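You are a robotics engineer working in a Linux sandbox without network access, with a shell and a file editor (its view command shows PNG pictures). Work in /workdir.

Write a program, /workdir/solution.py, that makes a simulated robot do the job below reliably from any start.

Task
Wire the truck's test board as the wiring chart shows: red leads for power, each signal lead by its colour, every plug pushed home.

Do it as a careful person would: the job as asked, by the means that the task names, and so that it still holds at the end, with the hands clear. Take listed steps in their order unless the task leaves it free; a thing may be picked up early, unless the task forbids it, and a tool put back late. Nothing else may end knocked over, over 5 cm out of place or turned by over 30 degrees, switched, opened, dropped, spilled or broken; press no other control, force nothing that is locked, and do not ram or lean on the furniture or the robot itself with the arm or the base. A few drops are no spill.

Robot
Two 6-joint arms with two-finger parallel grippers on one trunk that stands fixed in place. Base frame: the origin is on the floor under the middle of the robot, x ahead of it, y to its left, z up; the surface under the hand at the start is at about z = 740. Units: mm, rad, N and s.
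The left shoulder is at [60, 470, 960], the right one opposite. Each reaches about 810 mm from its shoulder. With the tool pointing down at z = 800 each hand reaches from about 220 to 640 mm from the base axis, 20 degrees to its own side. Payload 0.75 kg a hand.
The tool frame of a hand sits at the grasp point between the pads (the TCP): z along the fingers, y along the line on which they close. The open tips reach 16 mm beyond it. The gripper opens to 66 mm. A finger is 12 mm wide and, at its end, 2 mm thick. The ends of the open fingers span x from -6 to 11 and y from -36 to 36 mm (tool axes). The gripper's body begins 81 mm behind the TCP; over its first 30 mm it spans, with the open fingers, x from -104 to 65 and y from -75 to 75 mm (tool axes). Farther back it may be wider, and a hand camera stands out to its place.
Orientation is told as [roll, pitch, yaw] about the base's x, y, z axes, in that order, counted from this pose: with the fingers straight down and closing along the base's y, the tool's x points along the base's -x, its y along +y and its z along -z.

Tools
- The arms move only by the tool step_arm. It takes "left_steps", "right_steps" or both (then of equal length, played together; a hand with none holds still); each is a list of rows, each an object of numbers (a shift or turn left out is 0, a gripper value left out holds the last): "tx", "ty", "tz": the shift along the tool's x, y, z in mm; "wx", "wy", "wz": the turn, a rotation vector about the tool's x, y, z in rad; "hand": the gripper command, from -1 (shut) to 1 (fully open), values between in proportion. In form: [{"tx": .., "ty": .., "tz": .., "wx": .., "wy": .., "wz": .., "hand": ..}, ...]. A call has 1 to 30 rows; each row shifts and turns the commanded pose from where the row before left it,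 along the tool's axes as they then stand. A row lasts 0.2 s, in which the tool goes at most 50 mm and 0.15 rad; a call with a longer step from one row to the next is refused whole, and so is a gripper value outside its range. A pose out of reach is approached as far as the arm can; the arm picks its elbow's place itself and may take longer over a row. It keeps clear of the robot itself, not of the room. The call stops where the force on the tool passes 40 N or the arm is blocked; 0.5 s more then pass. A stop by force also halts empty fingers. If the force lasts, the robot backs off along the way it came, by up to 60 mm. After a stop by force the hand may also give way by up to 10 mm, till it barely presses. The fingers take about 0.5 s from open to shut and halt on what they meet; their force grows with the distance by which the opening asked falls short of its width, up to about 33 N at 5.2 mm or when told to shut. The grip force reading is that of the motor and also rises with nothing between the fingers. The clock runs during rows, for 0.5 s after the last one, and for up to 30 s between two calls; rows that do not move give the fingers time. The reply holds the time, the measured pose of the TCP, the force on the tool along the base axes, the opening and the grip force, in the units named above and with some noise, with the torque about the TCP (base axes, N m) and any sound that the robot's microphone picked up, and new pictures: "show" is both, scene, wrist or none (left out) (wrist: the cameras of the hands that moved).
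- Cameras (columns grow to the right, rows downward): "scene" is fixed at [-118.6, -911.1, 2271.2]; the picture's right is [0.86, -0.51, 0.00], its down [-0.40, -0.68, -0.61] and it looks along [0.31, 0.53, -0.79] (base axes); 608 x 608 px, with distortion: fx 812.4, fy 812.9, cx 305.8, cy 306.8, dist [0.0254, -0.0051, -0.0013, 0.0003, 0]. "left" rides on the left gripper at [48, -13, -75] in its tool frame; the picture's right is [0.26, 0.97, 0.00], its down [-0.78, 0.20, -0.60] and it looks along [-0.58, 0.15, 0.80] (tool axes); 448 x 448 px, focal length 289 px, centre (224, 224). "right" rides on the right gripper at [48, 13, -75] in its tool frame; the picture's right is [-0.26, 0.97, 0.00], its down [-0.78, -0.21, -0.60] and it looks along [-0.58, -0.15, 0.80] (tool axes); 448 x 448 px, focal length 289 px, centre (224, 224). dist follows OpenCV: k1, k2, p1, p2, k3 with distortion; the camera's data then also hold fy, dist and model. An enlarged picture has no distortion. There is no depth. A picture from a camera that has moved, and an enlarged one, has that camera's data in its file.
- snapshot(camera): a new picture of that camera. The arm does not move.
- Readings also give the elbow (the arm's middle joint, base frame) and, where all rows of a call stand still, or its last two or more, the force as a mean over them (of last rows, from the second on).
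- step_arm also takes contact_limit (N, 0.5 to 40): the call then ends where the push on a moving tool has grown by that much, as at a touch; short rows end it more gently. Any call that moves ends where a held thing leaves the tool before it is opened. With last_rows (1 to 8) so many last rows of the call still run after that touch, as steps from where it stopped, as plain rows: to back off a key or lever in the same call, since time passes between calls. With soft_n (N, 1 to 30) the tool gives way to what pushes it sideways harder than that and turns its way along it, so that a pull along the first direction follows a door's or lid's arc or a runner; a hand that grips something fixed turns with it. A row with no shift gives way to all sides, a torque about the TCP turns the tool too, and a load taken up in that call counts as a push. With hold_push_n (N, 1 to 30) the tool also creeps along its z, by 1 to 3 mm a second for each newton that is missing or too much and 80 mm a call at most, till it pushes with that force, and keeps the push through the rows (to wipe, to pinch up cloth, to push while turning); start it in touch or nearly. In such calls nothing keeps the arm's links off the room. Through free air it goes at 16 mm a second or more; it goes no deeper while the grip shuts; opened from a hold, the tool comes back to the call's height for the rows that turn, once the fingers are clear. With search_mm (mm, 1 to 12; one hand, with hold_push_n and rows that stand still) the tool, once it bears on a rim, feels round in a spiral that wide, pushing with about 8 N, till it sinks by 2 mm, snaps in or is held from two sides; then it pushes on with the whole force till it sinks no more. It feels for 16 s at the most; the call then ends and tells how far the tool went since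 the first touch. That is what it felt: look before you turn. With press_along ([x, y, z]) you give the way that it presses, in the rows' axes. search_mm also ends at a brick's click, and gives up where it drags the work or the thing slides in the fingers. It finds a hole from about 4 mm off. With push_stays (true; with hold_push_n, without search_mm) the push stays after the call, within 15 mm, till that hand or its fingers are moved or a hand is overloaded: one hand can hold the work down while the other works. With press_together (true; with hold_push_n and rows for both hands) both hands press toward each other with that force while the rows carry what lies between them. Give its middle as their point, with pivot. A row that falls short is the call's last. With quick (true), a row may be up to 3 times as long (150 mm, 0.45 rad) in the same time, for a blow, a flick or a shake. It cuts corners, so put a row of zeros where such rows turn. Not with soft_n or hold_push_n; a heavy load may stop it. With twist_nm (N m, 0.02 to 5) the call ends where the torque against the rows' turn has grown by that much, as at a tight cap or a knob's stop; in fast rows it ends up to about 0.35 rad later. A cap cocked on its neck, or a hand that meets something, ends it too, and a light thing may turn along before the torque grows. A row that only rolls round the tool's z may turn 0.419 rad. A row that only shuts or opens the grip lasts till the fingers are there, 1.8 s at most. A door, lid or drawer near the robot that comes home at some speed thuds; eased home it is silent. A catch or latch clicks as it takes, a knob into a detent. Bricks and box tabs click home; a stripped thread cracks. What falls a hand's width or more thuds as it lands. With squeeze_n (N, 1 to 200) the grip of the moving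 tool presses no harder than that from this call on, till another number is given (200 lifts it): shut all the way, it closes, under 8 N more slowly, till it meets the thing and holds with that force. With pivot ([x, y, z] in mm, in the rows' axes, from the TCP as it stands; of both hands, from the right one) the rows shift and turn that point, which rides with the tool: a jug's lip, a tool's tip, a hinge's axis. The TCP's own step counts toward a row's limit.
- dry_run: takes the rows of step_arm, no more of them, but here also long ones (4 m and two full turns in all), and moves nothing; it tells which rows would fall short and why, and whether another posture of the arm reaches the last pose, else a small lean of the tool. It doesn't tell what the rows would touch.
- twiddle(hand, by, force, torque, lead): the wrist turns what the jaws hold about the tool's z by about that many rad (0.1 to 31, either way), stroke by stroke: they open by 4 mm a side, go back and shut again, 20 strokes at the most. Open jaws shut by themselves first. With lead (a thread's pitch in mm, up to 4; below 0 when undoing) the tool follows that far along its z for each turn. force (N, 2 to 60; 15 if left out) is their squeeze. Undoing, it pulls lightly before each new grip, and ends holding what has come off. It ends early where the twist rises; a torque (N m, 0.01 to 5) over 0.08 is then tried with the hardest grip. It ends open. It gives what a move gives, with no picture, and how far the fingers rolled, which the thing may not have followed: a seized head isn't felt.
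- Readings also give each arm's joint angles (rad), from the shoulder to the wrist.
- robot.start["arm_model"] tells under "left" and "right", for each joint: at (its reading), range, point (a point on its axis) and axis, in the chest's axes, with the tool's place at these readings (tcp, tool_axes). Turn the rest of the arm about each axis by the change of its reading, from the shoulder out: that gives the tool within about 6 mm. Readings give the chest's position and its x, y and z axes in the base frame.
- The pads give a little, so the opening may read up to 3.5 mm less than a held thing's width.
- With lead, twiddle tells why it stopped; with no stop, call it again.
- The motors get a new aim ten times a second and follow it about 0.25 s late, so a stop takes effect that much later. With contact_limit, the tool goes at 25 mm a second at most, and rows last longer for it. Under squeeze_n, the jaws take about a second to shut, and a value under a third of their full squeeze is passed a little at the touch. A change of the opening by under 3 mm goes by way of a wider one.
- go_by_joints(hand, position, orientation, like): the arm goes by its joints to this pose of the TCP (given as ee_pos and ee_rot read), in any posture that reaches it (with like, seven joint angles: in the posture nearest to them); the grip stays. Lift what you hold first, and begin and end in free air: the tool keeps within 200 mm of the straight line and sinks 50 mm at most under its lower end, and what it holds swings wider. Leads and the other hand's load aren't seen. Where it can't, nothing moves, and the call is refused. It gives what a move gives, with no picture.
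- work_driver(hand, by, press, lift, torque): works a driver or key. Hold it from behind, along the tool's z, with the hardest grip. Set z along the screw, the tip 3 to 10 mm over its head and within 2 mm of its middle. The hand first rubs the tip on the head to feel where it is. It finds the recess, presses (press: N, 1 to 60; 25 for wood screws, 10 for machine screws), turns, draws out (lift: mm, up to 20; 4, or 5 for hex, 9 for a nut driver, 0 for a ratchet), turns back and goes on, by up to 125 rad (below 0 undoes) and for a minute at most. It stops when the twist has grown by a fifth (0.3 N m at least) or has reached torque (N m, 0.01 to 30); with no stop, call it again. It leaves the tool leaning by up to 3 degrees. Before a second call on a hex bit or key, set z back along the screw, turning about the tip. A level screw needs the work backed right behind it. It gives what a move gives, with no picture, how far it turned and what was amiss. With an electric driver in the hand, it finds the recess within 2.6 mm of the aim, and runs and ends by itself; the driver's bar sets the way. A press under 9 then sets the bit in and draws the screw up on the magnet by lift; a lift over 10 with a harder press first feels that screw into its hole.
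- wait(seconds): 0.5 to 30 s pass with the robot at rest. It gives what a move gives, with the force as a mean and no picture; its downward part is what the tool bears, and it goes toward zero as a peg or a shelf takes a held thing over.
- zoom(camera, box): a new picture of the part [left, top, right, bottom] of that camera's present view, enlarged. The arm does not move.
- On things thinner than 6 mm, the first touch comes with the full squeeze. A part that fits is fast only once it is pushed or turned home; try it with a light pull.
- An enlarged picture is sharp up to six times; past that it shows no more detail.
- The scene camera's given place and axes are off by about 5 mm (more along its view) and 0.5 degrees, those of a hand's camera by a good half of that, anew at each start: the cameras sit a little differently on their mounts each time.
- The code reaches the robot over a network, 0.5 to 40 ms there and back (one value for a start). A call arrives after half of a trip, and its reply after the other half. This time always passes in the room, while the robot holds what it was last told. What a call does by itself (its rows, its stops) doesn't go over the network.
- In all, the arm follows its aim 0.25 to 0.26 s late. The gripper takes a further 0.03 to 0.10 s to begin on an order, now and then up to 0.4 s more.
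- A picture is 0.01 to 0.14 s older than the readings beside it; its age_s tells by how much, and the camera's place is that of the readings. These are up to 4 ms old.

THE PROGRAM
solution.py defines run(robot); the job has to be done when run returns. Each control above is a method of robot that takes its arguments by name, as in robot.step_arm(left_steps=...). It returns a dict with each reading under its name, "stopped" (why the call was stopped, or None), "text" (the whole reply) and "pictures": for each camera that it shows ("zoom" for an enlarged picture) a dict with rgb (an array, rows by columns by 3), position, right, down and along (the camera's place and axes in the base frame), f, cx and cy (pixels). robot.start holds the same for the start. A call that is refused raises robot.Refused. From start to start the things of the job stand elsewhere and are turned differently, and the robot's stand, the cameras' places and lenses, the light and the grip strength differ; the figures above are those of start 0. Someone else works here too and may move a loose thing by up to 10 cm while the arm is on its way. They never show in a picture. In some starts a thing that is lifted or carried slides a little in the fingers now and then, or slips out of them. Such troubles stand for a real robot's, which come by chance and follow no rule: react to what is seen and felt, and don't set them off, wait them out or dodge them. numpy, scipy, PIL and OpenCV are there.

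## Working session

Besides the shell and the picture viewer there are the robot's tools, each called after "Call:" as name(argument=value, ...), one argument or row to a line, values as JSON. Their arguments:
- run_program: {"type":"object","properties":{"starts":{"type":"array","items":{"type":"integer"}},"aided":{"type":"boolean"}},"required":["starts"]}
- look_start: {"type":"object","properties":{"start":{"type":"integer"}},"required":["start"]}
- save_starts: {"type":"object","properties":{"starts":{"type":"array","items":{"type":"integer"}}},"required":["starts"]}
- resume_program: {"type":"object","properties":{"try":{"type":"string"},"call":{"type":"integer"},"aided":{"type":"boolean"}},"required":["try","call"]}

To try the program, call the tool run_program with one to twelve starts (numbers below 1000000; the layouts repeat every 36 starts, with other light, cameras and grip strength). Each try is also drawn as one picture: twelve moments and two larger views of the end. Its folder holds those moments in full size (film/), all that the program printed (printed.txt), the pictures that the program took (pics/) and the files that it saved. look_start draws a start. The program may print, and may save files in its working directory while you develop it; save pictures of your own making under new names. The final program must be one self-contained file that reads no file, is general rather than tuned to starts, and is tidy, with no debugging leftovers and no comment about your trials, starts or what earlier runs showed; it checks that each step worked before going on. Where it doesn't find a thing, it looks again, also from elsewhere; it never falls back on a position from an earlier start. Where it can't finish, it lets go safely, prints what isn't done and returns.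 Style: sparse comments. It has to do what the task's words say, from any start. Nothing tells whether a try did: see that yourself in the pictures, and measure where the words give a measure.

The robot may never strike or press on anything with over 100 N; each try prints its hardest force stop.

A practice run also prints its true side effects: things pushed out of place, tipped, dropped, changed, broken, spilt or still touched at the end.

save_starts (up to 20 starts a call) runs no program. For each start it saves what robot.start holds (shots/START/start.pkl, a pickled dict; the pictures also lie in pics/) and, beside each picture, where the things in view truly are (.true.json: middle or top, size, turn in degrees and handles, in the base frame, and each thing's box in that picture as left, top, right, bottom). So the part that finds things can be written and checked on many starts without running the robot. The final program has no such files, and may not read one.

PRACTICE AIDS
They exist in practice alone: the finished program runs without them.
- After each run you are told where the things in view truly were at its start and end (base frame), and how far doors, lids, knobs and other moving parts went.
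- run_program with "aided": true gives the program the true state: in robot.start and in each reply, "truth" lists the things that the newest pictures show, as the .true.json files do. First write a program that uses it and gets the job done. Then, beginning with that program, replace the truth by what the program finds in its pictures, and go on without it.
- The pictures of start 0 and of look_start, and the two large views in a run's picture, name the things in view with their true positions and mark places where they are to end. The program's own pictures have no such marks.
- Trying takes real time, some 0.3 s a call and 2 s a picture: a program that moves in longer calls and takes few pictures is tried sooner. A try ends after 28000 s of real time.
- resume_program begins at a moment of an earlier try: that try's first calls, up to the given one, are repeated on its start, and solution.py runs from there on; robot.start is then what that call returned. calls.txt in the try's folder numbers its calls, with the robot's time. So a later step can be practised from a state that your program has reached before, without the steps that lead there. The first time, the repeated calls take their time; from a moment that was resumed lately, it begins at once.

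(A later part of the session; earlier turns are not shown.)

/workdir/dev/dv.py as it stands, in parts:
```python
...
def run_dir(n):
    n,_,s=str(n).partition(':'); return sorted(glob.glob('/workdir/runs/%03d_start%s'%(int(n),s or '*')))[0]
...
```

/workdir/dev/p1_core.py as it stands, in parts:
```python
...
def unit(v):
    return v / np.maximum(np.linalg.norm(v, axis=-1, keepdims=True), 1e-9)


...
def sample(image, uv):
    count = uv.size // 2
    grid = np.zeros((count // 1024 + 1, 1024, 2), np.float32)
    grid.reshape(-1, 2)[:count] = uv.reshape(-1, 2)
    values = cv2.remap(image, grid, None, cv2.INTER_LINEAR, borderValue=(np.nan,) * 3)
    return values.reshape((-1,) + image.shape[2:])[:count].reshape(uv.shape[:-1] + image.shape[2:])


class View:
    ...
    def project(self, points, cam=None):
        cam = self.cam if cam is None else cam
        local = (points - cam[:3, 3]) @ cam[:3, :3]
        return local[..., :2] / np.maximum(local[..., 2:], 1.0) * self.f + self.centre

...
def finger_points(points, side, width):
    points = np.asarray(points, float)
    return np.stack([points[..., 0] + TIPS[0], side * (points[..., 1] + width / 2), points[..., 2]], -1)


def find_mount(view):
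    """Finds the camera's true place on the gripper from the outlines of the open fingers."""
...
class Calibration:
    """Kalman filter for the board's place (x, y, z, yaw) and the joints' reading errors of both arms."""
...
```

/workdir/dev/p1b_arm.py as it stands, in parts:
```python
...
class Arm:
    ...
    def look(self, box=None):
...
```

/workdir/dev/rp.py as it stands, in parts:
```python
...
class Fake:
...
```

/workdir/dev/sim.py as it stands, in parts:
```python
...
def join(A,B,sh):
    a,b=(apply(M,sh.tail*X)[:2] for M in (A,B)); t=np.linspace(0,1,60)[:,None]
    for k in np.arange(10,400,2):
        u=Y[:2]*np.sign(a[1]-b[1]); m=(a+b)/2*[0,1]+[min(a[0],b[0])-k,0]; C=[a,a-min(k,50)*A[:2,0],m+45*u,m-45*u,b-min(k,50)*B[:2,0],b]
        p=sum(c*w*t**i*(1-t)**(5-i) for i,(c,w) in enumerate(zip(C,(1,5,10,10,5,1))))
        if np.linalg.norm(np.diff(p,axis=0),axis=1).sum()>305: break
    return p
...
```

```bash
cd /workdir; cat dev/p4_job.py
```

```text
# ---------------------------------------------------------------- the job

class Hold:
    """A plug in the fingers; `held` is its pose in the tool's frame."""

    def __init__(self, plan, plug, held):
        self.arm, self.grasp, self.slant, self.socket, self.held = plan.arm, plan.grasp, plan.slant, plug.socket, held
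        self.colour, self.shape, self.full = plug.colour, plug.shape, plug.shape.tip - plug.shape.shoulder

    def hand(self, depth, off=(0, 0, 0)):
        """The hand's pose with the plug's tip so deep in the socket."""
        R = self.held[:3, :3]
        unrolled = R @ turn(X * np.arctan2(R[1, 2], R[1, 1])) if self.shape is SIGNAL else R
        plug = shifted(seat(self.shape, self.socket, depth, self.slant), off)
        return plug @ inverse(pose(unrolled, self.held[:3, 3]))

    def tip(self):
        return apply(self.arm.tool() @ self.held, self.shape.tip * X) - socket_y(self.socket) * Y

    def refit(self, view):
        """Measures the plug anew, since it may have slid or tipped in the fingers; returns how well it fits."""
        tool = view.cam @ inverse(self.arm.mount)
        guess = tool @ self.held  #D
        M, share = seek_plug(view, self.colour, tool @ self.held, (1.5, 0.5, 1.5, 0.15, 0.08, 0.02), (5, 0, 4, 0, 0.25, 0))
        dump(view, 'held', plugs=[(self.colour, M)], guess=guess)  #D
        change = gap(inverse(tool) @ M, self.held)  #D
        note(' held %.2f' % share, (inverse(tool) @ M)[:3, 3], change[:3], np.degrees(change[3:]), self.arm.width)  #D
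        if share > 0.45:
            self.held = inverse(tool) @ M
        return share

    def sight(self, view, socket=None):
        view.cover(apply(view.cam @ inverse(self.arm.mount) @ self.held, np.vstack(self.shape.solids)))
        return self.arm.calibration.sight(view, socket)

    def face(self, first):
        """Looks at plug and socket, from a little aside so that the hole shows between the fingers."""
        arm = self.arm
        for more, lower in ((0, 0), (-2, 3), (2, 1.5)):
            eye, aside = (self.hand(-12) @ arm.mount)[:3, 3], 0.4 * abs(arm.mount[1, 3]) - 0.6 + more
            off = (0, -arm.side * aside, min(12 * eye[2] / (-12 - eye[0]) - 7, 0) - lower)
            if not arm.go(self.hand(-17, off), self.hand(-12, off), speed=12, exact=True) or not self.shape.fills(arm.width):
                note(' DROPPED', arm.width)  #D
                return False
            if first or lower:
                self.sight(arm.look())
            view = arm.look_at(seat(self.shape, self.socket, 2)[:3, 3], 190)
            self.refit(view)
            if self.sight(view, self.socket):
                break
            note(' NOHOLE')  #D
        note(' front', self.tip(), 'crowd %.1f' % crowding(self.hand(self.full), self.shape.width))  #D
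        return crowding(self.hand(self.full), self.shape.width) + arm.strain(self.hand(0)) < np.inf

    def line_up(self, off):
        """Brings the tip just before the hole, with every joint already moving the way that it will go on."""
        arm = self.arm
        near, inside = (arm.joints_for(self.hand(depth, off)) for depth in (-4, 2))
        run_up = near - np.where(inside > near, 0.008, -0.008)
        for k in range(3):
            done = arm.go(self.hand(-8, off), run_up, near, self.hand(-2.5, off), speed=6, exact=True, again=k > 0)
            note(' pre', self.tip() - off)  #D
            if not done or np.linalg.norm((self.tip() - off)[1:]) < 0.7 + 0.3 * k:
                break
        return done

    def push(self, off):
        """Pushes ever harder unless the tip glances off; tells whether the plug snapped home."""
        arm, point, entry = self.arm, apply(self.held, self.shape.tip * X), None
        arm.heard = arm.heard.replace('snap', '')
        for force in (0, 5, 9, 12, 15, 18, 21):
            depth, *across = self.tip() - off
            inside = depth > self.full / 3.8
            if np.linalg.norm(across) > (5 if inside else 3) or depth > self.full + 4:
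                break
            if force > self.shape.entry and not inside:
                break
            done = arm.press(self.hand(max(depth, 0) + 2, off), point, force * X)
            note(' push' if force else ' try', force, self.tip(), arm.force, arm.heard)  #D
            if entry is None and self.tip()[0] > 2.5:
                entry = np.clip(self.tip() * (0, 1, 1), -2, 2)
            if 'snap' in arm.heard:
                arm.press(self.hand(self.full + 1, off), point, 13 * X)
                arm.bias += 0.4 * ((off if entry is None else entry) - arm.bias)
                note(' firm', self.tip(), arm.force, np.degrees(gap(arm.tool(), self.hand(self.full))[3:]), 'bias', arm.bias)  #D
                return True
            if not done:
                break
        return False

    def insert(self, socket, refusals):
        """Carries the plug to its socket and tries the hole, first where it is seen and then round about."""
        arm, self.socket = self.arm, socket
        if not arm.go(raised(arm.tool()), raised(self.hand(-30)), self.hand(-22), speed=35):
            return False
        angles = np.array([0, 1, 0.5, 1.5]) * np.pi + refusals * np.pi / 4
        for k, off in enumerate([np.zeros(3)] * 2 + [1.4 * (np.cos(angle) * Y + np.sin(angle) * Z) for angle in angles]):
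            if not self.face(k == 0) or not self.line_up(arm.bias + off):
                note(' ODD')  #D
                return False
            if self.push(arm.bias + off):
                return True
            dump(arm.look_at(seat(self.shape, self.socket, 0)[:3, 3], 190), 'stuck', plugs=[(self.colour, arm.tool() @ self.held)])  #D
            arm.relax()
            arm.go(shifted(arm.tool(), -(self.tip()[0] + 14) * X), speed=8)
        return False


class Job:
    def __init__(self, robot):
        self.calibration = Calibration()
        self.arms = [Arm(robot, name, self.calibration) for name in ('left', 'right')]
        self.planner = Planner(self.arms)
        self.home, self.chart = self.planner.home, self.planner.chart
        self.tried, self.parked, self.proud = set(), set(), set()
        self.pushed = collections.Counter()

    def rise(self, arm, *targets, **options):
        """Lifts the empty hand clear and takes it on; tells whether it got there."""
        for _ in range(3):
            if arm.go(raised(arm.tool(), 70), *targets, **options):
                return True
            arm.go(shifted(arm.tool(), np.array([-15, 0, 15])), speed=10)
        return False

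    def park(self, arm):
        aside = hand_at(np.array([-240, arm.side * 400, 230]), 0, 0)
        if arm not in self.parked and self.rise(arm, aside, opening=OPENING):
            self.parked.add(arm)
        return arm in self.parked

    def make_room(self, arm):
        if not all(self.park(other) for other in self.arms if other is not arm):
            raise Stuck('An arm is held fast.')
        self.parked.discard(arm)

    def let_go(self, arm, opening):
        arm.relax()
        arm.grip(opening)
        arm.go(backed(arm.tool(), 40), speed=20)

    # -- looking

    def find_board(self):
        for arm in self.arms:
            arm.mount = find_mount(arm.look([60, 100, 388, 428]))[0]
        for x, y, lean in ((-170, 150, 0.25), (-120, 200, 0.25), (-230, 120, 0.3)):
            seen = []
            for arm in self.arms:
                arm.go(hand_at(np.array([x, arm.side * y, 210]), -0.26 * arm.side, lean), exact=True)
                view = arm.look()
                seen.append(self.calibration.sight(view) and self.calibration.sight(arm.look([112, 112, 336, 336])))
                table = patch((-210, -10), view.cam[1, 3] + np.array([-200, 200]), 4) + TABLE * Z
                white = np.nanmedian(sample(view.masked(view.rgb), view.project(table)), 0)
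                arm.cast = white / white.mean()
            if all(seen):
                return
        raise Stuck('The board was not found.')

    def overlook(self, y):
        """Takes a hand to where its camera sees the table around y from high above."""
        options = []
        for arm, lower, aside in itertools.product(self.arms, (0, 25, 50), (0, 25, 50)):
            hand = hand_at(np.array([-320 + lower / 2, y + arm.side * aside, 345 - lower]), -0.26 * arm.side, 0.12)
            options.append((arm.strain(hand) + (lower + abs(aside - 25)) / 20 + 2 * (arm in self.parked), arm, hand))
        _, arm, hand = min(options, key=lambda option: option[0])
        self.make_room(arm)
        self.rise(arm, hand, opening=OPENING, rest=1)
        return arm

    def survey(self, y):
        """Charts the table around y."""
        y = np.clip(y, -355, 355)
        arm = self.overlook(y)
        views = [arm.look([left, 0, left + 244, 244]) for left in ((0, 204) if y > 0 else (204, 0))]
        seen = [view for view in views if self.calibration.sight(view)]
        for view in views:
            view.cam = (seen or views)[-1].cam
        self.chart.enter(*views)
        dump(views[0], 'survey', seen=len(seen), more=[pack(views[1])], home=list(self.home))  #D
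        note('survey %.0f' % y, len(seen))  #D

    def refresh(self, ys):
        """Charts the table anew around these values of y."""
        ys, middles = np.sort(ys), []
        while len(ys):
            near, ys = ys[ys < ys[0] + 260], ys[ys >= ys[0] + 260]
            self.chart.erase(near[0] - 25, near[-1] + 25)
            middles.append((near[0] + near[-1]) / 2)
        for y in middles[::-1 if self.arms[1] in self.parked else 1]:
            self.survey(y)
        self.planner.take_stock()

    def inspect(self, first):
        """Looks at five sockets and notes which hold a plug, and which of those stand proud."""
        sockets, middle = self.tried & set(range(first, first + 5)), socket_y(first + 2)
        if not sockets:
            return
        view = self.overlook(middle).look_at(middle * Y, 130)
        seen = self.calibration.sight(view)
        dump(view, 'seats', plugs=[(COLOUR_AT[k], seat(shape_of(COLOUR_AT[k]), k)) for k in sockets], home=sockets)  #D
        for socket in sockets if seen else ():
            M, share = seating(view, COLOUR_AT[socket], socket)
            plug = self.home.pop(socket, None)
            self.proud.discard(socket)
            if share > (0.22 if plug else 0.55):
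                known, plug = plug is not None, plug or Plug(COLOUR_AT[socket], M)
                plug.pose, plug.socket, self.home[socket] = M, socket, plug
                if not known or M[0, 3] < -plug.shape.shoulder - (0.9 if plug.shape is POWER else 0.4):
                    note('CREPT', socket, known)  #D
                    self.proud.add(socket)
            elif plug:  #D
                note('EMPTY', socket)  #D

    def sweep(self, offset=0):
        """Goes over the whole board and table; tells whether nothing was left to do."""
        for first in (15, 10, 5, 0)[::-1 if self.arms[1] in self.parked else 1]:
            self.inspect(first)
        proud = sorted(socket for socket in self.proud if self.pushed[socket] < 2)
        for socket in proud:
            self.push_home(socket)
        if len(self.home) < len(COLOUR_AT):
            for y in (-350, -120, 120, 350)[::-1 if self.arms[1] in self.parked else 1]:
                self.survey(y + offset)
        self.planner.take_stock()
        return not proud and len(self.home) == len(COLOUR_AT)

    # -- moving a lead by its cable

    def find_cable(self, arm, lead, step):
        """Finds a point of a cable again from close by."""
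        view = arm.look()
        self.calibration.sight(view)
        place, across = lead.path[step], lead.along[step, ::-1] * [1, -1]
        chart, offsets = Chart(place, (40, 40), TABLE + 2).enter(view), np.arange(-12, 12.1, 0.5)
        shares = chart.share(cable_of(lead.colour), lead.path[step - 8:step + 9] + offsets[:, None, None] * across)
        shares = gaussian_filter1d(shares.mean(1), 2) - np.abs(offsets) / 50
        dump(view, 'cable', plugs=[], path=lead.path)  #D
        note(' cable %.2f' % shares.max(), offsets[shares.argmax()])  #D
        return place + offsets[shares.argmax()] * across if shares.max() > 0.2 else None

    def shift(self, lead, pinch, spot):
        """Lifts a lead by its cable and lays it down on a spot."""
        arm, place = pinch.arm, lead.path[pinch.step]
        hand = reaching(arm, upright(place, 0, pinch.yaw))
        self.make_room(arm)
        if not self.rise(arm, shifted(hand, 100 * Z), shifted(hand, 50 * Z), opening=45, exact=True):
            return
        place = self.find_cable(arm, lead, pinch.step)
        if place is None:
            note(' GONE')  #D
            return
        hand = shifted(hand, np.r_[place - lead.path[pinch.step], 0])
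        arm.grip(15)
        arm.go(shifted(hand, 20 * Z), shifted(hand, (3 + 8 * abs(hand[2, 1])) * Z), speed=15, exact=True)
        for _ in range(5):
            height = apply(arm.tool(), TIPS)[2] - TABLE
            note(' height %.1f' % height, arm.force)  #D
            if height < -0.7 or arm.force[2] > (9 if height > 0.9 else 4) or not arm.correct(-min(height + 1.2, 3) * Z):
                break
        note(' down', apply(arm.tool(), TIPS) - np.r_[place, TABLE], arm.force)  #D
        up, down = carriage(lead, pinch, spot)
        if arm.grip(0) and arm.go(up[0], speed=8) and 0.2 < arm.width < 7:
            note(' pinched', arm.width)  #D
            if arm.go(*up[1:], speed=28) and arm.go(down[0], speed=30, rest=2):
                arm.go(*down[1:], speed=18)
            else:
                arm.go(upright(apply(arm.tool(), TIPS)[:2] - (40, 0), 30, pinch.yaw), speed=15)
            note(' laid', arm.width)  #D
        else:  #D
            note(' BAD PINCH', arm.width)  #D
        self.let_go(arm, 15)

    # -- plugging in

    def locate(self, arm, plug):
        """Finds a plug again from close by; tells whether it still lies as planned."""
        view = arm.look()
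        self.calibration.sight(view)
        found = [plug.pose]
        if plug.socket is None:
            chart = Chart(plug.pose[:2, 3], (65, 65), TABLE + plug.shape.rest).enter(view)
            found = [M for _, M in find_plugs(chart, plug.colour, 0.55) if np.linalg.norm((M - plug.pose)[:2, 3]) < 16]
        if not found:
            dump(view, 'gone', plugs=[(plug.colour, plug.pose)])  #D
            note(' GONE')  #D
            return False
        planned, plug.pose = plug.pose, fit_plug(view, plug.colour, found[0], (3, 3, 0.7, 0.15, 0.1, 0.2))[0]
        dump(view, 'hover', plugs=[(plug.colour, plug.pose)])  #D
        note(' hover', plug.pose[:3, 3], np.degrees(turn_of(plug.pose[:3, :3])))  #D
        return abs(wrap(heading_of(planned) - heading_of(plug.pose))) < 0.5

    def seize(self, plug, plan):
        """Closes the fingers on a plug on the table or in its socket; returns the Hold, or None."""
        arm, grasp, shape = plan.arm, plan.grasp, plug.shape
        opening = shape.width + 10 + 16 * abs(plan.twist)

        def levelled(M):
            if plug.socket is not None:
                return seat(shape, plug.socket, apply(M, shape.tip * X)[0], plan.slant)
            level = lying(shape, *M[:2, 3], heading_of(M) + plan.twist)
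            return shifted(level, np.clip(M[2, 3] - level[2, 3], -2, 4) * Z)

        self.make_room(arm)
        hover = backed(levelled(plug.pose) @ grasp, HOVER)
        if not self.rise(arm, raised(hover, 60), hover, opening=opening, exact=True) or not self.locate(arm, plug):
            return None
        arm.go(backed(levelled(plug.pose) @ grasp, 17), speed=12, exact=True)
        view = arm.look_at(plug.pose[:3, 3], 170)
        found, share = seek_plug(view, plug.colour, plug.pose, (2.5, 2.5, 2, 0.2, 0.1, 0.1), (5, 4, 0, 0, 0, 0))
        dump(view, 'close', plugs=[(plug.colour, found)])  #D
        note(' close %.2f' % share, found[:3, 3], np.degrees(turn_of(found[:3, :3])))  #D
        for rise in (0, 4) if share > 0.3 or plug.socket is not None else ():
            hand = shifted(levelled(found) @ grasp, rise * Z)
            arm.go(hand, speed=5)
            note(' down', gap(arm.tool(), hand)[:3], arm.force)  #D
            held = inverse(arm.tool()) @ twisted(found, plan.twist)
            arm.grip(0)
            if shape.fills(arm.width):
                R = inverse(grasp)[:3, :3]
                R = turn(Y * turn_of(held[:3, :3] @ R.T)[1]) @ R @ turn(X * np.pi / 6 * (arm.width < 9.8))
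                return Hold(plan, plug, pose(R, held[:3, 3] * [1, 0, 1]))
            note(' BAD GRIP', arm.width)  #D
            dump(arm.look(), 'badgrip')  #D
            arm.grip(opening)
        self.let_go(arm, opening)
        return None

    def pick(self, plug, plan):
        """Takes a plug off the table or out of its socket; returns the Hold, or None."""
        hold, arm = self.seize(plug, plan) if plan.arm else None, plan.arm
        if hold is None:
            self.planner.attempt(plug.pose[:2, 3])
            return None
        if plug.socket is None:
            back = np.minimum(-12 * plug.pose[:2, 0], (-8 if plug.pose[0, 3] > -50 else 12, 12))
            arm.go(*[shifted(arm.tool(), np.r_[back, height]) for height in (5, 25)], speed=15)
        else:
            arm.go(shifted(arm.tool(), -35 * X), speed=8)
            self.home.pop(plug.socket)
            self.proud.discard(plug.socket)
            plug.socket = None
        hold.refit(arm.look_at((arm.tool() @ hold.held)[:3, 3], 190))
        if plug.shape.fills(arm.width):
            return hold
        note(' SLIPPED', arm.width)  #D
        self.planner.attempt(plug.pose[:2, 3])
        self.lay_down(hold, plug.pose if plug.pose[2, 3] < -15 else lying(plug.shape, -70, plug.pose[1, 3], 0))
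        return None

    def lay_down(self, hold, place):
        arm, hand = hold.arm, place @ hold.grasp
        hand = shifted(hand, np.clip(place[2, 3] - (hand @ hold.held)[2, 3], 1.5, 8) * Z)
        if arm.width > 0.5:
            arm.go(shifted(arm.tool(), -15 * X * (apply(arm.tool(), TIPS)[0] > -45)), speed=10)
            if arm.go(raised(arm.tool()), raised(hand), shifted(hand, 12 * Z), speed=35, exact=True):
                arm.go(hand, speed=6)
        self.let_go(arm, hold.shape.width + 10)

    def plug_in(self, plug, socket):
        """Tells whether the plug went home; if it did not, it is left on the table."""
        planner, plan, shape = self.planner, self.planner.plan(plug.pose, socket), plug.shape
        note('PLAN', plug.colour, socket, plug.pose[:2, 3], '%.0f deg' % np.degrees(heading_of(plug.pose)), 'cost %.1f' % plan.cost, plan.arm and plan.arm.name, None if plan.arm is None else 'lean %.0f' % np.degrees(np.arccos(-plan.grasp[2, 2])), np.array(plan.slant) * 57, 'twist %.1f' % plan.twist)  #D
        hold, arm = self.pick(plug, plan), plan.arm
        if hold is None:
            return False
        self.tried.add(socket)
        if hold.insert(socket, sum(k == socket for k, _ in planner.refusals)):
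            plug.pose, plug.socket, self.home[socket] = seat(shape, socket), socket, plug
            self.let_go(arm, shape.width + 16)
            dump(arm.look_at(plug.pose[:3, 3], 150), 'home', plugs=[(plug.colour, plug.pose)])  #D
            note('HOME', socket)  #D
            return True
        place = lying(shape, min(plug.pose[0, 3], -70), plug.pose[1, 3], heading_of(plug.pose))
        if arm.width > 2:
            planner.refusals.append((socket, plan.grasp))
            planner.attempt(place[:2, 3])
            arm.trail = Trail()
        self.lay_down(hold, place)
        return False

    def push_home(self, socket):
        note('PLAN push', socket)  #D
        self.pushed[socket] += 1
        hold = self.seize(self.home[socket], self.planner.ways_in(socket)[0])
        if hold:
            hold.push(np.zeros(3))
            self.let_go(hold.arm, hold.shape.width + 16)

    def rearrange(self, goal):
        """Lays the loose end of a half plugged lead better or, failing that, unplugs the other end."""
        planner, lead = self.planner, goal.lead
        plan, place = goal.plug and planner.restless < 3 and planner.plan_move(goal.plug, goal) or (None, None)
        note('PLAN', 'move' if plan else 'unplug', lead.colour, lead.path[-1], plan and (place[:2, 3], heading_of(place)))  #D
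        if plan:
            hold = self.pick(goal.plug, plan)
        else:
            place = lying(lead.shape, -90, socket_y(lead.socket), 0)
            hold = self.pick(lead.plugs[0], planner.ways_in(lead.socket)[0])
            for _ in range(2 if hold else 0):
                planner.attempt(place[:2, 3])
                planner.restless = 0
        if hold:
            self.lay_down(hold, place)
        return place[1, 3]

    def advance(self, goal):
        """Takes the next step toward a goal; returns the values of y around which things may have moved."""
        planner = self.planner
        planner.idle += 1
        if not goal.movers:
            if self.plug_in(goal.plug, goal.socket):
                planner.idle = planner.restless = 0
            return np.r_[goal.lead.line[:, 1], socket_y(goal.socket)]
        lead = min(goal.movers, key=lambda lead: (len(lead.riders & goal.movers), lead is goal.lead, lead.line[:, 0].mean()))
        planner.restless += lead is goal.lead
        if lead.socket is not None:
            return np.r_[lead.line[:, 1], self.rearrange(goal)]
        pinch, spot = planner.plan_shift(lead, goal) or (None, lead.path[-1])
        note('PLAN shift', lead.colour, lead.path[-1], 'for', goal.lead.colour, goal.socket, len(goal.movers), pinch and (pinch.arm.name, int(pinch.step)), 'to', spot)  #D
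        planner.attempt(lead.path[pinch.step if pinch else 0])
        if pinch:
            self.shift(lead, pinch, spot)
        return np.r_[lead.line[:, 1], spot[1] - 30, spot[1] + 30, spot[1] - 160 * np.sin(spot[-1]) * bool(pinch)]

    def wire(self):
        self.sweep()
        searches = 0
        for _ in range(100):
            goal = self.planner.choose()
            dump_state(self.planner, goal)  #D
            if goal is None or self.planner.idle > 24:
                searches += 1
                if self.sweep(30 * (searches % 3 - 1)) or searches > 4:
                    return
                continue
            moved = self.advance(goal)
            self.arms[0].robot.save()  #D
            if any('pop' in arm.heard for arm in self.arms):
                self.arms[0].heard = self.arms[1].heard = ''
                self.sweep()
            elif len(self.home) < len(COLOUR_AT):
                self.refresh(moved)
            else:
                self.planner.take_stock()


class Stuck(Exception):
    pass


def run(robot):
    cv2.setNumThreads(1)
    robot = Rec(robot)  #D
    job = Job(robot)
    robot.job = job  #D
    try:
        job.find_board()
        job.wire()
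    except Stuck as trouble:
        print(trouble)
    for arm in job.arms:
        job.park(arm)
    for colour, a, b in WIRING:
        if {a, b} - set(job.home) or {a, b} & job.proud:
            print(f'Not done: the {cable_of(colour)} lead between sockets {a + 1} and {b + 1}, counted from the left.')
    robot.save(True)  #D
```

```bash
cd /workdir; cat dev/ed.py; echo ------; cat dev/w13.py; echo ------; cat dev/rp.py; echo ------; cat dev/w10.py; ls dev; ls
```

```text
def sub(path, old, new):
    s=open(path).read(); assert s.count(old)==1,(path,old[:60],s.count(old)); open(path,'w').write(s.replace(old,new))
def between(path, a, b, new):
    s=open(path).read(); assert s.count(a)==1,(path,a,s.count(a)); i=s.index(a); j=s.index(b,i) if b else len(s); open(path,'w').write(s[:i]+new+s[j:])
C,A,P,T,J,D=('/workdir/dev/'+n+'.py' for n in ('p1_core','p1b_arm','p2_plugs','p3_task','p4_job','dbg'))
------
"""board fit under blur: accept rate, error and false accepts"""
import sys; sys.path.insert(0,'/workdir/dev')
from dv import *
import rp
rng=np.random.default_rng(1)
SIG={'22:0':(.96,.82),'22:1':(.87,.92),'22:7':(.87,.79),'26:14':(.9,.8),'26:17':(.87,.8),'26:18':(.88,.82),'26:13':(.9,.77)}
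def err(v,a,b):
    P=EDGE_AT[v.frames(EDGE_AT,0,b)]; s=v.f/np.linalg.norm(P-b[:3,3],axis=1)
    return np.median(np.linalg.norm(v.project(P,a)-v.project(P,b),axis=1)/s)
def blurred(v,s0,s):
    if s>s0: v.rgb=np.clip(cv2.GaussianBlur((v.rgb/255)**2.2,(0,0),np.sqrt(s*s-s0*s0))**(1/2.2)*255+rng.normal(size=v.rgb.shape)*1.5,0,255).astype(np.float32)
cov=np.diag(np.r_[[1.5]*3,[.006]*3]**2)
for tag in sys.argv[1].split(','):
  for s in map(float,sys.argv[2].split(',')):
    R=[]
    for run,sg in SIG.items():
        fs=select(run,tag)
        for f in fs[1::max(len(fs)//7,1)]:
            v=load(f)
            if v.frames(EDGE_AT).sum()<12: continue
            m=match_board(v,cov/4)
            if not m: continue
            ref=m[0]; blurred(v,sg[v.name=='right'],s); v.cam=nudge(ref,np.linalg.cholesky(cov)@rng.normal(size=6)*.7)
            m=match_board(v,cov); r=[m is not None, err(v,m[0],ref) if m else np.nan]
            bad=0
            for sh in ((0,4,0),(0,0,4),(0,21,0),(0,42,0),(0,0,8),(0,-9,0)):
                v.cam=shifted(ref,np.array(sh,float)); m=match_board(v,cov/30); bad+=m is not None and err(v,m[0],ref)>1.5
            R.append(r+[bad/6])
    R=np.array(R,float); print(tag,s,'n',len(R),'ok %.2f'%R[:,0].mean(),'err',np.nanpercentile(R[:,1],(50,90,100)),'false %.3f'%R[:,2].mean(),flush=True)
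------
"""replays the pictures of a run's first calls"""
import sys,types,json; sys.path.insert(0,'/workdir/dev')
from dv import *
import dv
class Fake:
    def __init__(s,d):
        s.d=d; s.fs=[f[:-4] for f in sorted(glob.glob(d+'/pics/*.png'),key=lambda f:int(f.split('/')[-1].split('_')[0])) if '/000_' not in f]; s.start,s.log,_=pickle.load(open(d+'/log.pkl','rb'))
    def pic(s,i,cam):
        f=s.fs.pop(0); j=json.load(open(f+'.json'))
        return dict(j,rgb=cv2.imread(f+'.png')[...,::-1])
    def snapshot(s,camera): return {'pictures':{camera:s.pic(s.i,camera)}}
    def zoom(s,camera,box): return {'pictures':{'zoom':s.pic(s.i,'zoom')}}
def replay(run,n=19):
    r=Fake(run_dir(run)); cal=Calibration(); arms={k:Arm(r,k,cal) for k in ('left','right')}
    for i,(name,kw,rep,_) in enumerate(r.log[:n]):
        r.i=i
        if name=='step_arm': arms['left' if 'left_steps' in kw else 'right'].take(rep)
        else:
            a=arms[kw['camera']]; v=a.look(kw.get('box')); v.file='x%s_%d....'%(run,i)
            if i<2: a.mount=find_mount(v)[0]
            else: yield cal,v
if __name__=='__main__':
    ims=[]
    for run in sys.argv[1:]:
        for k,(cal,v) in enumerate(replay(run,9)):
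            H=cal.sensitivity(v); cov=H@cal.cov@H.T+np.diag(np.r_[[.1]*3,[.0007]*3]**2); prior=v.cam
            if cal.sight(v): print(run,k,'ok',v.share); continue
            middle=np.median(EDGE_AT[v.frames(EDGE_AT)],axis=0)-v.cam[:3,3]; across=np.cross(np.eye(3),unit(middle)); moves=np.hstack([across,np.cross(middle,across)]); doubt=np.sqrt(np.trace(moves@cov@moves.T))
            c=match_colours(v,cov,doubt); nar=np.linalg.inv(np.linalg.inv(cov)+moves.T@moves/2.5**2); e,val=search_edges(v,c,nar,4.); fit_edges(v,e,cov)
            print(run,k,'doubt %.0f'%doubt,gap(c,prior)*[1,1,1,57,57,57],gap(e,prior)*[1,1,1,57,57,57],val,v.share)
            for cam in (c,e):
                v.cam=cam; K=3; im=cv2.resize(np.clip(v.rgb*1.3,0,255).astype(np.uint8),None,fx=K,fy=K,interpolation=cv2.INTER_CUBIC)
                for a,b in zip(v.project(EDGE_AT-EDGE_HALF),v.project(EDGE_AT+EDGE_HALF)):
                    if abs(a).max()<2000: cv2.line(im,tuple(((a*K+1)*16).astype(int)),tuple(((b*K+1)*16).astype(int)),(255,0,255),1,cv2.LINE_AA,4)
                y=int(np.median(v.project(EDGE_AT[v.frames(EDGE_AT)])[:,1])*K); ims.append(im[y-110:y+110][::-1,::-1])
    save('m',np.vstack(ims[:8]))
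------
from dv import *
import re
def blur(f):
    g=cv2.imread(f).astype(np.float32).mean(2); g=(g/255)**2.2
    gx,gy=cv2.Sobel(g,cv2.CV_32F,1,0)/8,cv2.Sobel(g,cv2.CV_32F,0,1)/8; m=np.hypot(gx,gy)
    k=np.ones((11,11)); s=cv2.blur(g,(3,3)); c=cv2.dilate(s,k)-cv2.erode(s,k)
    ridge=(m==cv2.dilate(m,np.ones((1,5))))&(c>0.6*np.percentile(g,90))&(m>0.1*c)
    r=np.median(m[ridge]/c[ridge]); return (0.4/r)
for run in ('022','026'):
  for d in sorted(glob.glob('/workdir/runs/%s_start*'%run),key=lambda d:int(d.split('start')[1])):
    t=open(d+'/notes.txt').read()
    print(d[-11:],'%.2f %.2f'%(blur(d+'/pics/001_zoom.png'),blur(d+'/pics/002_zoom.png')),' %.2f %.2f'%(blur(d+'/pics/000_left.png'),blur(d+'/pics/000_right.png')),'failed',collections.Counter(re.findall(r'sight failed (\d+)',t)).most_common(), 'of',t.count('sight'))
ba.py
ba2.py
base0.py
build.sh
cm.py
dbg.py
dv.py
e0.py
e1.py
e2.py
e3.py
e30.py
e31.py
e4.py
e5.py
e6.py
e7.py
e8.py
ed.py
kin.py
m1.py
m2.py
m3.py
m4.py
m5.py
m6.py
m7.py
m8.py
m9.py
mont.py
n.py
n1.py
n10.py
n2.py
n3.py
n4.py
n5.py
n6.py
n7.py
n8.py
n9.py
o1.py
o10.py
o11.py
o12.py
o13.py
o14.py
o15.py
o2.py
o3.py
o4.py
o5.py
o6.py
o7.py
o8.py
o9.py
old_p3.txt
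p1_core.py
p1b_arm.py
p2_plugs.py
p3_task.py
p4_job.py
q1.py
q2.py
q3.py
q4.py
q5.py
q6.py
q7.py
q8.py
r1.py
r2.py
r3.py
r4.py
r5.py
rp.py
s1.py
s2.py
s3.py
s4.py
s5.py
sim.py
t1.py
t2.py
t3.py
t4.py
t5.py
t6.py
u.py
w1.py
w10.py
w11.py
w12.py
w13.py
w2.py
w2b.py
w3.py
w4.py
w5.py
w6.py
w7.py
w8.py
w9.py
x1.py
x2.py
x3.py
__pycache__
dev
dev_bak_017
dev_bak_018
dev_bak_020
dev_bak_022
out
pics
runs
shots
solution.py
start0
```

```bash
cd /workdir; cp -r dev dev_bak_026; cat dev/dv.py; python3 dev/w10.py | cut -c1-170; ls shots | head -50; ls runs/026_start21 | head -20
```

```text
import sys,glob; sys.path.insert(0,'/workdir/dev')
from u import pickle,save
def note(*a,**k): pass
def dump(*a,**k): pass
for _f in sorted(glob.glob('/workdir/dev/p[0-9]*.py')): exec(compile(open(_f).read(),_f,'exec'))
np.set_printoptions(precision=2,suppress=True,linewidth=200)
def unpack(d,f):
    v=View.__new__(View); v.__dict__.update(d); v.even=None; v.file=f
    if 'png' in d: v.rgb=cv2.imdecode(d['png'],1)
    v.rgb=v.rgb.astype(np.float32)
    v.free=np.unpackbits(d['bits']).reshape(SIZE,SIZE)>0 if 'bits' in d else v.finger_mask()==0
    v.all=[v]+[unpack(m,f) for m in d.get('more',[])]
    return v
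def load(f): return unpack(pickle.load(open(f,'rb')),f)
def run_dir(n):
    n,_,s=str(n).partition(':'); return sorted(glob.glob('/workdir/runs/%03d_start%s'%(int(n),s or '*')))[0]
def views(n,pat='*'): return [load(f) for f in sorted(glob.glob(run_dir(n)+'/v[0-9]*_'+pat+'.pkl'))]
def draw(v,board=True,plugs=None,fingers=True,gain=1):
    im=np.clip(v.rgb*gain,0,255).astype(np.uint8)
    if board:
        for a,b in zip(v.project(EDGE_AT-EDGE_HALF),v.project(EDGE_AT+EDGE_HALF)):
            if abs(a).max()<2000: cv2.line(im,tuple((a*16).astype(int)),tuple((b*16).astype(int)),(255,0,255),1,cv2.LINE_AA,4)
    if fingers:
        c,_=cv2.findContours((~v.free).astype(np.uint8),cv2.RETR_LIST,cv2.CHAIN_APPROX_NONE); cv2.drawContours(im,c,-1,(0,120,120),1)
    for col,M in (plugs if plugs is not None else getattr(v,'plugs',[])):
        for s in shape_of(col).solids: cv2.polylines(im,[cv2.convexHull(np.clip(v.project(apply(M,s))*16,-1e6,1e6).astype(np.int32))],True,(255,255,255),1,cv2.LINE_AA,4)
    im=np.ascontiguousarray(im[::-1,::-1])
    cv2.putText(im,v.file.split('/')[-1][1:-4],(3,14),0,.55,(255,255,0),1,cv2.LINE_AA)
    return im
def topdown(v,x=(50,-340),half=350,y=None,step=1.):
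    y=v.cam[1,3] if y is None else y
    g=np.stack(np.meshgrid(np.arange(x[0],x[1],-step),np.arange(y+half,y-half,-step),[TABLE+2],indexing='ij'),-1)[:,:,0]
    im=np.zeros(g.shape,np.float32)
    for w in v.all:
        e=sample(w.masked(w.balanced()*215),w.project(g)); im=np.where(np.isfinite(e),e,im)
    im=np.clip(im,0,255).astype(np.uint8)
    def px(P):
        P=v.on_level(v.project(np.asarray(P,float)),TABLE+2); return np.stack([(y+half-P[...,1])/step,(x[0]-P[...,0])/step],-1)
    cv2.putText(im,v.file.split('/')[-2][4:]+' '+v.file.split('/')[-1][1:-4],(3,im.shape[0]-6),0,.5,(255,255,0),1,cv2.LINE_AA)
    return im,px
def sheet(ims,cols=4,name='m',size=None):
    if size: ims=[cv2.resize(i,(size,size*i.shape[0]//i.shape[1]),interpolation=cv2.INTER_AREA) for i in ims]
    ims=list(ims)+[ims[0]*0]*(-len(ims)%cols); save(name,np.vstack([np.hstack(ims[i:i+cols]) for i in range(0,len(ims),cols)]))
def select(run,spec):
    fs=sorted(glob.glob(run_dir(run)+'/v[0-9]*.pkl')); sel=[]
    for a in spec.split(','):
        if a[0].isdigit():
            lo,_,hi=a.partition('-'); sel+=[f for f in fs if int(lo)<=int(f.split('/')[-1][1:5])<=int(hi or lo)]
        else: sel+=[f for f in fs if a in f.split('/')[-1]]
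    return sel
if __name__=='__main__':
    args=[a for a in sys.argv[1:] if a not in ('raw','top')]; raw='raw' in sys.argv
    sel=[f for r,s in zip(args[::2],args[1::2]) for f in select(r,s)][:24]
    if 'top' in sys.argv:
        ims=[]
        for f in sel:
            v=load(f); im,px=topdown(v)
            for col,M in ([] if raw else getattr(v,'plugs',[])): cv2.arrowedLine(im,*[tuple(p) for p in px(apply(M,[[0,0,0],[28,0,0]])).astype(int).tolist()],(0,255,255),1,cv2.LINE_AA)
            for A,B in ([] if raw else getattr(v,'pairs',[])): cv2.line(im,*[tuple(p) for p in px([A[:3,3],B[:3,3]]).astype(int).tolist()],(255,0,255),1,cv2.LINE_AA)
            ims.append(im)
        sheet(ims,min(len(ims),2 if len(ims)<=4 else 3 if len(ims)<=12 else 4),size=None if len(ims)<=4 else 500 if len(ims)<=12 else 400)
    else:
        ims=[draw(load(f),not raw,[] if raw else None,not raw,1.25) for f in sel]
        sheet(ims,min(len(ims),4 if len(ims)<=12 else 6),size=None if len(ims)<=4 else 380 if len(ims)<=12 else 280)
/022_start0 0.98 0.82  0.93 0.82 failed [('288', 10)] of 147
/022_start1 0.85 0.92  0.89 0.93 failed [('288', 8)] of 148
/022_start2 0.97 0.93  0.94 0.90 failed [('288', 9), ('680', 1)] of 247
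/022_start3 1.01 0.98  0.99 0.97 failed [('288', 6), ('680', 1)] of 176
/022_start4 1.01 0.93  1.01 0.95 failed [('288', 14), ('680', 6), ('529', 4)] of 214
/022_start5 1.05 0.95  0.98 0.90 failed [('680', 75), ('288', 62)] of 296
/022_start6 0.90 0.93  0.85 1.02 failed [('288', 6)] of 185
/022_start7 0.87 0.79  0.86 0.79 failed [('288', 13)] of 229
/022_start8 0.99 0.98  0.97 0.95 failed [('288', 15), ('680', 12)] of 251
/022_start9 0.96 0.93  0.96 0.92 failed [('288', 13)] of 204
022_start10 1.06 0.90  0.98 0.88 failed [('288', 20)] of 254
022_start11 0.86 0.91  0.95 0.89 failed [('288', 10), ('680', 2)] of 232
026_start12 0.83 1.24  0.87 1.16 failed [('288', 3)] of 9
026_start13 0.92 0.76  0.88 0.78 failed [('288', 14), ('680', 1)] of 255
026_start14 0.88 0.80  0.94 0.78 failed [('288', 10)] of 206
026_start15 1.00 1.03  1.02 1.03 failed [('288', 11), ('529', 7)] of 173
026_start16 0.89 0.85  0.92 0.87 failed [('288', 10)] of 183
026_start17 0.85 0.79  0.90 0.81 failed [('288', 3), ('529', 1)] of 159
026_start18 0.82 0.79  0.97 0.85 failed [('288', 11)] of 207
026_start19 0.84 0.89  0.82 0.86 failed [('288', 3)] of 157
026_start20 0.88 1.16  0.85 1.18 failed [('288', 3)] of 9
026_start21 1.14 0.83  1.18 0.83 failed [('529', 36), ('680', 22), ('288', 13)] of 267
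026_start22 1.03 1.21  1.12 1.20 failed [('288', 5), ('577', 1)] of 7
026_start23 0.92 1.22  0.87 1.12 failed [('288', 3)] of 9
0
1
10
11
12
13
14
15
16
17
18
19
2
20
21
22
23
24
25
26
27
28
29
3
30
31
32
33
34
35
4
5
6
7
8
9
c0005.jpg
c0012.jpg
c0019.jpg
c0023.jpg
c0030.jpg
c0036.jpg
c0043.jpg
c0047.jpg
c0051.jpg
c0058.jpg
c0067.jpg
c0070.jpg
c0076.jpg
c0079.jpg
c0082.jpg
c0086.jpg
c0093.jpg
c0100.jpg
c0103.jpg
c0106.jpg
```

```bash
cd /workdir; ls shots/0 shots/0/pics; cat > dev/b1.py <<'E'
from dv import *
def blur(f):
    g=cv2.imread(f).astype(np.float32).mean(2); g=(g/255)**2.2
    gx,gy=cv2.Sobel(g,cv2.CV_32F,1,0)/8,cv2.Sobel(g,cv2.CV_32F,0,1)/8; m=np.hypot(gx,gy)
    k=np.ones((11,11)); s=cv2.blur(g,(3,3)); c=cv2.dilate(s,k)-cv2.erode(s,k)
    ridge=(m==cv2.dilate(m,np.ones((1,5))))&(c>0.6*np.percentile(g,90))&(m>0.1*c)
    r=np.median(m[ridge]/c[ridge]); return (0.4/r)
def stats(f):
    im=cv2.imread(f).astype(np.float32); g=im.mean(2); hp=g-cv2.GaussianBlur(g,(0,0),2); br=g>np.percentile(g,60)
    return np.percentile(g,90), 1.48*np.median(np.abs(hp[br])), im[br].mean(0)/im[br].mean()
for s in sorted(map(int,[d.split('/')[-1] for d in glob.glob('/workdir/shots/*')])):
    o=[]
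    for c in ('left','right'):
        f=glob.glob('/workdir/shots/%d/pics/*_%s.png'%(s,c))[0]; a=stats(f); o.append('%.2f br %3.0f n %.1f %s'%(blur(f),*a))
    print(s,' | '.join(o))
E
cd dev; python3 b1.py
```

```text
shots/0:
pics
start.pkl

shots/0/pics:
000_left.json
000_left.png
000_left.true.json
000_right.json
000_right.png
000_right.true.json
000_scene.json
000_scene.png
000_scene.true.json
0 0.93 br 180 n 1.1 [1.   1.01 0.99] | 0.82 br 185 n 1.1 [1. 1. 1.]
1 0.89 br 159 n 0.9 [0.97 1.02 1.01] | 0.93 br 167 n 1.8 [0.87 0.99 1.14]
2 0.94 br 179 n 1.8 [0.9  1.03 1.07] | 0.90 br 178 n 1.6 [0.91 1.02 1.07]
3 0.99 br 147 n 2.2 [0.91 1.03 1.06] | 0.97 br  81 n 0.9 [0.89 1.03 1.08]
4 1.01 br 142 n 1.0 [0.92 1.01 1.07] | 0.95 br 129 n 1.1 [0.98 1.04 0.98]
5 0.98 br 154 n 2.2 [0.99 1.02 0.99] | 0.90 br 166 n 1.9 [0.97 1.02 1.01]
6 0.85 br 157 n 1.8 [0.99 1.   1.01] | 1.02 br 172 n 1.2 [1.02 1.   0.98]
7 0.86 br 150 n 3.1 [0.98 1.01 1.02] | 0.79 br 143 n 1.5 [0.93 1.   1.07]
8 0.97 br 168 n 2.3 [0.94 1.01 1.06] | 0.95 br 163 n 1.4 [0.94 1.   1.06]
9 0.96 br 129 n 1.7 [0.96 1.   1.04] | 0.92 br 160 n 0.9 [0.97 1.   1.03]
10 0.98 br 165 n 2.4 [0.98 0.99 1.03] | 0.88 br 149 n 2.2 [0.98 1.   1.02]
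11 0.95 br 172 n 1.3 [0.93 1.   1.07] | 0.89 br 155 n 1.0 [0.92 0.99 1.09]
12 0.87 br 168 n 1.0 [0.91 1.01 1.08] | 1.16 br 159 n 1.5 [0.89 1.02 1.09]
13 0.88 br 175 n 2.6 [0.94 1.01 1.06] | 0.78 br 163 n 2.9 [0.98 1.02 1.  ]
14 0.94 br 170 n 1.6 [0.98 1.01 1.01] | 0.78 br 163 n 2.0 [0.98 1.01 1.01]
15 1.02 br 144 n 1.0 [0.92 1.01 1.07] | 1.03 br 151 n 2.8 [0.95 1.01 1.04]
16 0.92 br 184 n 1.1 [0.93 1.01 1.06] | 0.87 br 148 n 0.8 [0.95 1.02 1.03]
17 0.90 br 133 n 2.6 [0.89 1.02 1.09] | 0.81 br 138 n 1.8 [0.9  1.02 1.09]
18 0.97 br 152 n 0.8 [0.94 1.01 1.05] | 0.85 br 149 n 1.4 [0.97 1.02 1.01]
19 0.82 br 157 n 1.1 [0.95 1.02 1.03] | 0.86 br 154 n 1.4 [0.9 1.  1.1]
20 0.85 br 176 n 1.5 [0.93 1.01 1.07] | 1.18 br 149 n 0.8 [0.91 1.   1.09]
21 1.18 br 168 n 1.1 [0.87 1.01 1.11] | 0.83 br 150 n 1.1 [0.89 1.01 1.09]
22 1.12 br 190 n 1.6 [0.95 1.02 1.03] | 1.20 br 207 n 2.2 [0.96 1.01 1.02]
23 0.87 br 166 n 2.4 [0.95 1.   1.05] | 1.12 br 165 n 2.0 [0.96 1.01 1.04]
24 0.90 br 137 n 1.9 [0.92 1.02 1.06] | 0.79 br 151 n 1.2 [0.92 1.02 1.07]
25 1.05 br 182 n 1.4 [0.93 1.01 1.07] | 0.91 br 160 n 2.1 [0.93 1.   1.07]
26 0.82 br 161 n 1.4 [0.96 1.   1.04] | 0.96 br 153 n 1.0 [0.98 1.01 1.01]
27 0.88 br 164 n 1.0 [0.96 1.01 1.02] | 1.13 br 171 n 2.3 [0.97 1.02 1.01]
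28 0.86 br 172 n 1.0 [0.91 1.   1.09] | 0.93 br 193 n 1.0 [0.93 1.02 1.05]
29 0.97 br 194 n 1.4 [0.94 1.02 1.05] | 0.74 br 160 n 1.6 [0.95 1.03 1.02]
30 0.81 br 177 n 1.2 [0.9  1.   1.09] | 1.06 br 174 n 0.8 [0.89 1.01 1.1 ]
31 1.01 br 156 n 2.0 [0.91 1.01 1.08] | 0.91 br 146 n 1.1 [0.89 1.01 1.1 ]
32 0.83 br 176 n 2.2 [0.92 1.   1.08] | 0.88 br 165 n 1.1 [0.98 1.01 1.01]
33 1.19 br 168 n 0.9 [0.94 1.01 1.04] | 0.89 br 210 n 2.1 [0.93 1.01 1.06]
34 0.97 br 163 n 1.2 [0.96 1.02 1.02] | 0.80 br 160 n 1.3 [0.97 1.02 1.  ]
35 0.95 br 158 n 1.8 [0.92 1.01 1.07] | 1.21 br 154 n 2.6 [0.92 1.01 1.08]
```

```bash
cd /workdir; cat > dev/b2.py <<'E'
from dv import *
import rp
from scipy.optimize import least_squares
from scipy.special import erf
def profiles(v):
    outline = [((4.9, 2, 16), (11, 15.2, -14)), ((4.9, 0, 16), (-4.9, 0, 16)), ((-4.9, 0, 16), (-15.3, 2.9, -14))]
    for side in (1,-1):
        for ends in outline:
            a,b=v.project(finger_points(ends,side,v.width),v.mount)
            t=unit(b-a); n=t[::-1]*[1,-1]
            yy,xx=np.mgrid[:448,:448]; P=np.stack([xx,yy],-1)-a; s=P@t/np.linalg.norm(b-a); d=P@n
            m=(s>.2)&(s<.8)&(abs(d)<7)
            if m.sum()>30: yield s[m],d[m],v.rgb.mean(2)[m]
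for run in sys.argv[1:]:
    r=rp.Fake(run_dir(run)); cal=Calibration(); arms={k:Arm(r,k,cal) for k in ('left','right')}
    for k in arms:
        v=arms[k].look([0,0,1,1]); v.mount=find_mount(v)[0]; out=[]
        for s,d,g in profiles(v):
            o=[]
            for gam in (1,2.2):
                f=lambda p:(np.abs(p[0]**gam+(p[1]**gam-p[0]**gam)*(1+erf((d-p[2]-p[3]*(s-.5))/p[4]/2**.5))/2))**(1/gam)-g
                q=least_squares(f,[g[d<-4].mean(),g[d>4].mean(),0,0,1]); o.append('%.2f/%.1f'%(q.x[4],q.fun.std()))
            out.append(' '.join(o))
        print(run,k,' | '.join(out))
E
cd dev; python3 b2.py 26:12 26:13 26:21 26:22 22:3
```

```text
Traceback (most recent call last):
  File "/workdir/dev/b2.py", line 17, in <module>
    v=arms[k].look([0,0,1,1]); v.mount=find_mount(v)[0]; out=[]
  File "/workdir/dev/p1b_arm.py", line 212, in look
    picture = self.robot.zoom(camera=self.name, box=box)['pictures']['zoom']
              ~~~~~~~~~~~~~~~^^^^^^^^^^^^^^^^^^^^^^^^^^^
  File "/workdir/dev/rp.py", line 12, in zoom
    def zoom(s,camera,box): return {'pictures':{'zoom':s.pic(s.i,'zoom')}}
                                                             ^^^
AttributeError: 'Fake' object has no attribute 'i'
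```

```bash
cd /workdir/dev; sed -i 's/class Fake:/class Fake:\n    i=0/' rp.py; python3 b2.py 26:12 26:13 26:21 26:22 22:3
```

```text
26:12 left 0.36/3.9 0.34/4.0 | 0.41/3.9 0.38/4.0 | 0.40/6.1 0.37/6.1 | 0.19/30.3 0.16/30.3 | 0.39/5.0 0.36/5.1 | 0.38/29.6 0.36/29.6
26:12 right 0.90/20.5 0.87/20.5 | 1.89/11.3 1.83/11.3 | 0.81/7.3 0.76/7.3 | 0.81/19.3 0.77/19.3 | 0.78/3.4 0.71/3.4 | 0.83/12.0 0.76/12.0
26:13 left 0.28/19.5 0.26/19.5 | 0.37/12.3 0.35/12.3 | 0.28/18.0 0.26/18.0 | 0.28/27.6 0.26/27.6 | 0.28/16.5 0.26/16.5 | 0.30/7.4 0.28/7.5
26:13 right 0.18/16.6 0.17/16.6 | 0.18/7.4 0.16/7.4 | 0.03/26.1 0.03/26.1 | 0.21/21.5 0.20/21.5 | 0.18/7.3 0.17/7.3 | 0.21/16.4 0.20/16.4
26:21 left 0.82/16.2 0.78/16.2 | 0.85/1.7 0.78/1.6 | 0.86/28.5 0.80/28.5 | 0.82/3.6 0.77/3.5 | 0.85/2.5 0.79/2.4 | 0.86/23.8 0.81/23.8
26:21 right 0.18/19.3 0.17/19.3 | 0.21/5.0 0.19/5.0 | 0.00/26.3 0.07/26.3 | 0.24/6.1 0.22/6.1 | 0.19/6.8 0.17/6.8 | 0.22/36.3 0.20/36.3
26:22 left 0.73/2.9 0.69/2.8 | 0.76/2.3 0.70/2.2 | 0.76/23.4 0.71/23.4 | 0.72/2.6 0.69/2.6 | 1.09/20.0 1.05/20.0 | 0.84/35.0 0.80/35.0
26:22 right 0.79/20.0 0.75/20.0 | 0.79/3.7 0.74/3.6 | 0.91/23.5 0.85/23.5 | 0.81/13.2 0.76/13.2 | 0.83/3.0 0.76/2.9 | 0.72/28.3 0.66/28.3
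22:3 left 0.52/12.0 0.49/12.0 | 0.54/4.6 0.50/4.6 | 0.48/36.9 0.45/36.9 | 0.51/24.2 0.48/24.2 | 0.54/3.8 0.50/3.8 | 0.69/32.1 0.67/32.1
22:3 right 0.54/11.1 0.51/11.1 | 0.52/3.2 0.47/3.2 | 0.59/10.6 0.55/10.6 | 0.48/11.0 0.45/11.0 | 0.47/11.3 0.42/11.3 | 0.50/21.7 0.46/21.7
```

```bash
cd /workdir; cat > dev/b3.py <<'E'
from dv import *
import rp
def softness(view):
    outline = [((4.9, 2, 16), (11, 15.2, -14)), ((4.9, 0, 16), (-4.9, 0, 16)), ((-4.9, 0, 16), (-15.3, 2.9, -14))]
    points, along, inside = [], [], []
    for side in (1, -1):
        for ends in outline:
            a, b = finger_points(ends, side, view.width)
            for s in np.linspace(0.1, 0.9, 10):
                points.append(a + s * (b - a)); along.append(unit(b - a)); inside.append(finger_points((0, 4, -5), side, view.width))
    points, along, inside = np.array(points), np.array(along), np.array(inside)
    mount=view.mount
    uv, motion = view.project(points, mount), view.motion(points, mount)
    normal = unit(np.einsum('nij,nj->ni', motion, along))[:, ::-1] * [1, -1]
    normal *= np.sign(((uv - view.project(inside, mount)) * normal).sum(1))[:, None]
    offsets=np.arange(-3*1.366,3*1.366,.25)
    profile = sample(view.rgb.mean(2), uv[:, None] + normal[:, None] * offsets[:, None])
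    fine, coarse = (gaussian_filter1d(profile, s, order=1, mode='nearest').max(1) for s in (2, 6))
    ratio = (fine / coarse) ** 2
    return (2.25 - 0.25 * np.nanpercentile(ratio,(25,50,75))) / (np.nanpercentile(ratio,(25,50,75)) - 1)
if __name__=='__main__':
  for run in ['22:%d'%k for k in range(12)]+['26:%d'%k for k in range(12,24)]:
    r=rp.Fake(run_dir(run)); cal=Calibration(); arms={k:Arm(r,k,cal) for k in ('left','right')}; out=[]
    for k in arms:
        v=arms[k].look([0,0,1,1]); v.mount,sh=find_mount(v); out.append('%s %.2f'%(softness(v),sh))
    print(run,*out)
E
cd dev; python3 b3.py
```

```text
22:0 [0.45 0.38 0.31] 0.92 [0.25 0.18 0.09] 0.92
22:1 [0.25 0.17 0.12] 0.77 [0.56 0.49 0.41] 0.88
22:2 [0.42 0.36 0.32] 0.93 [0.48 0.4  0.33] 0.83
22:3 [0.51 0.44 0.37] 0.90 [0.46 0.39 0.31] 0.80
22:4 [0.63 0.57 0.47] 0.72 [0.49 0.43 0.34] 0.85
22:5 [0.73 0.66 0.6 ] 0.87 [0.41 0.34 0.29] 0.88
22:6 [0.2  0.11 0.06] 0.83 [0.52 0.45 0.37] 0.88
22:7 [0.36 0.26 0.2 ] 0.75 [ 0.12  0.06 -0.  ] 0.97
22:8 [0.39 0.33 0.27] 0.92 [0.6  0.52 0.48] 0.95
22:9 [0.43 0.36 0.3 ] 0.85 [0.54 0.49 0.43] 0.78
22:10 [0.4  0.34 0.27] 0.83 [0.34 0.24 0.17] 0.88
22:11 [0.29 0.22 0.19] 0.93 [0.39 0.33 0.27] 0.78
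26:12 [0.38 0.26 0.22] 0.87 [0.97 0.88 0.8 ] 0.85
26:13 [0.25 0.18 0.13] 0.83 [0.18 0.07 0.02] 0.82
26:14 [0.43 0.36 0.27] 0.95 [0.23 0.14 0.07] 0.90
26:15 [0.6  0.53 0.48] 0.75 [0.65 0.59 0.52] 0.82
26:16 [0.42 0.36 0.31] 0.90 [0.33 0.27 0.21] 0.88
26:17 [0.17 0.11 0.05] 0.72 [0.16 0.07 0.  ] 0.90
26:18 [0.26 0.19 0.12] 0.87 [0.2  0.15 0.1 ] 0.87
26:19 [0.21 0.1  0.06] 0.73 [0.19 0.11 0.01] 0.70
26:20 [0.34 0.29 0.24] 0.77 [0.98 0.88 0.82] 0.92
26:21 [0.99 0.94 0.89] 0.87 [0.19 0.11 0.06] 0.95
26:22 [0.83 0.78 0.71] 0.73 [0.93 0.88 0.81] 0.93
26:23 [0.42 0.34 0.3 ] 0.78 [0.98 0.89 0.8 ] 0.80
```

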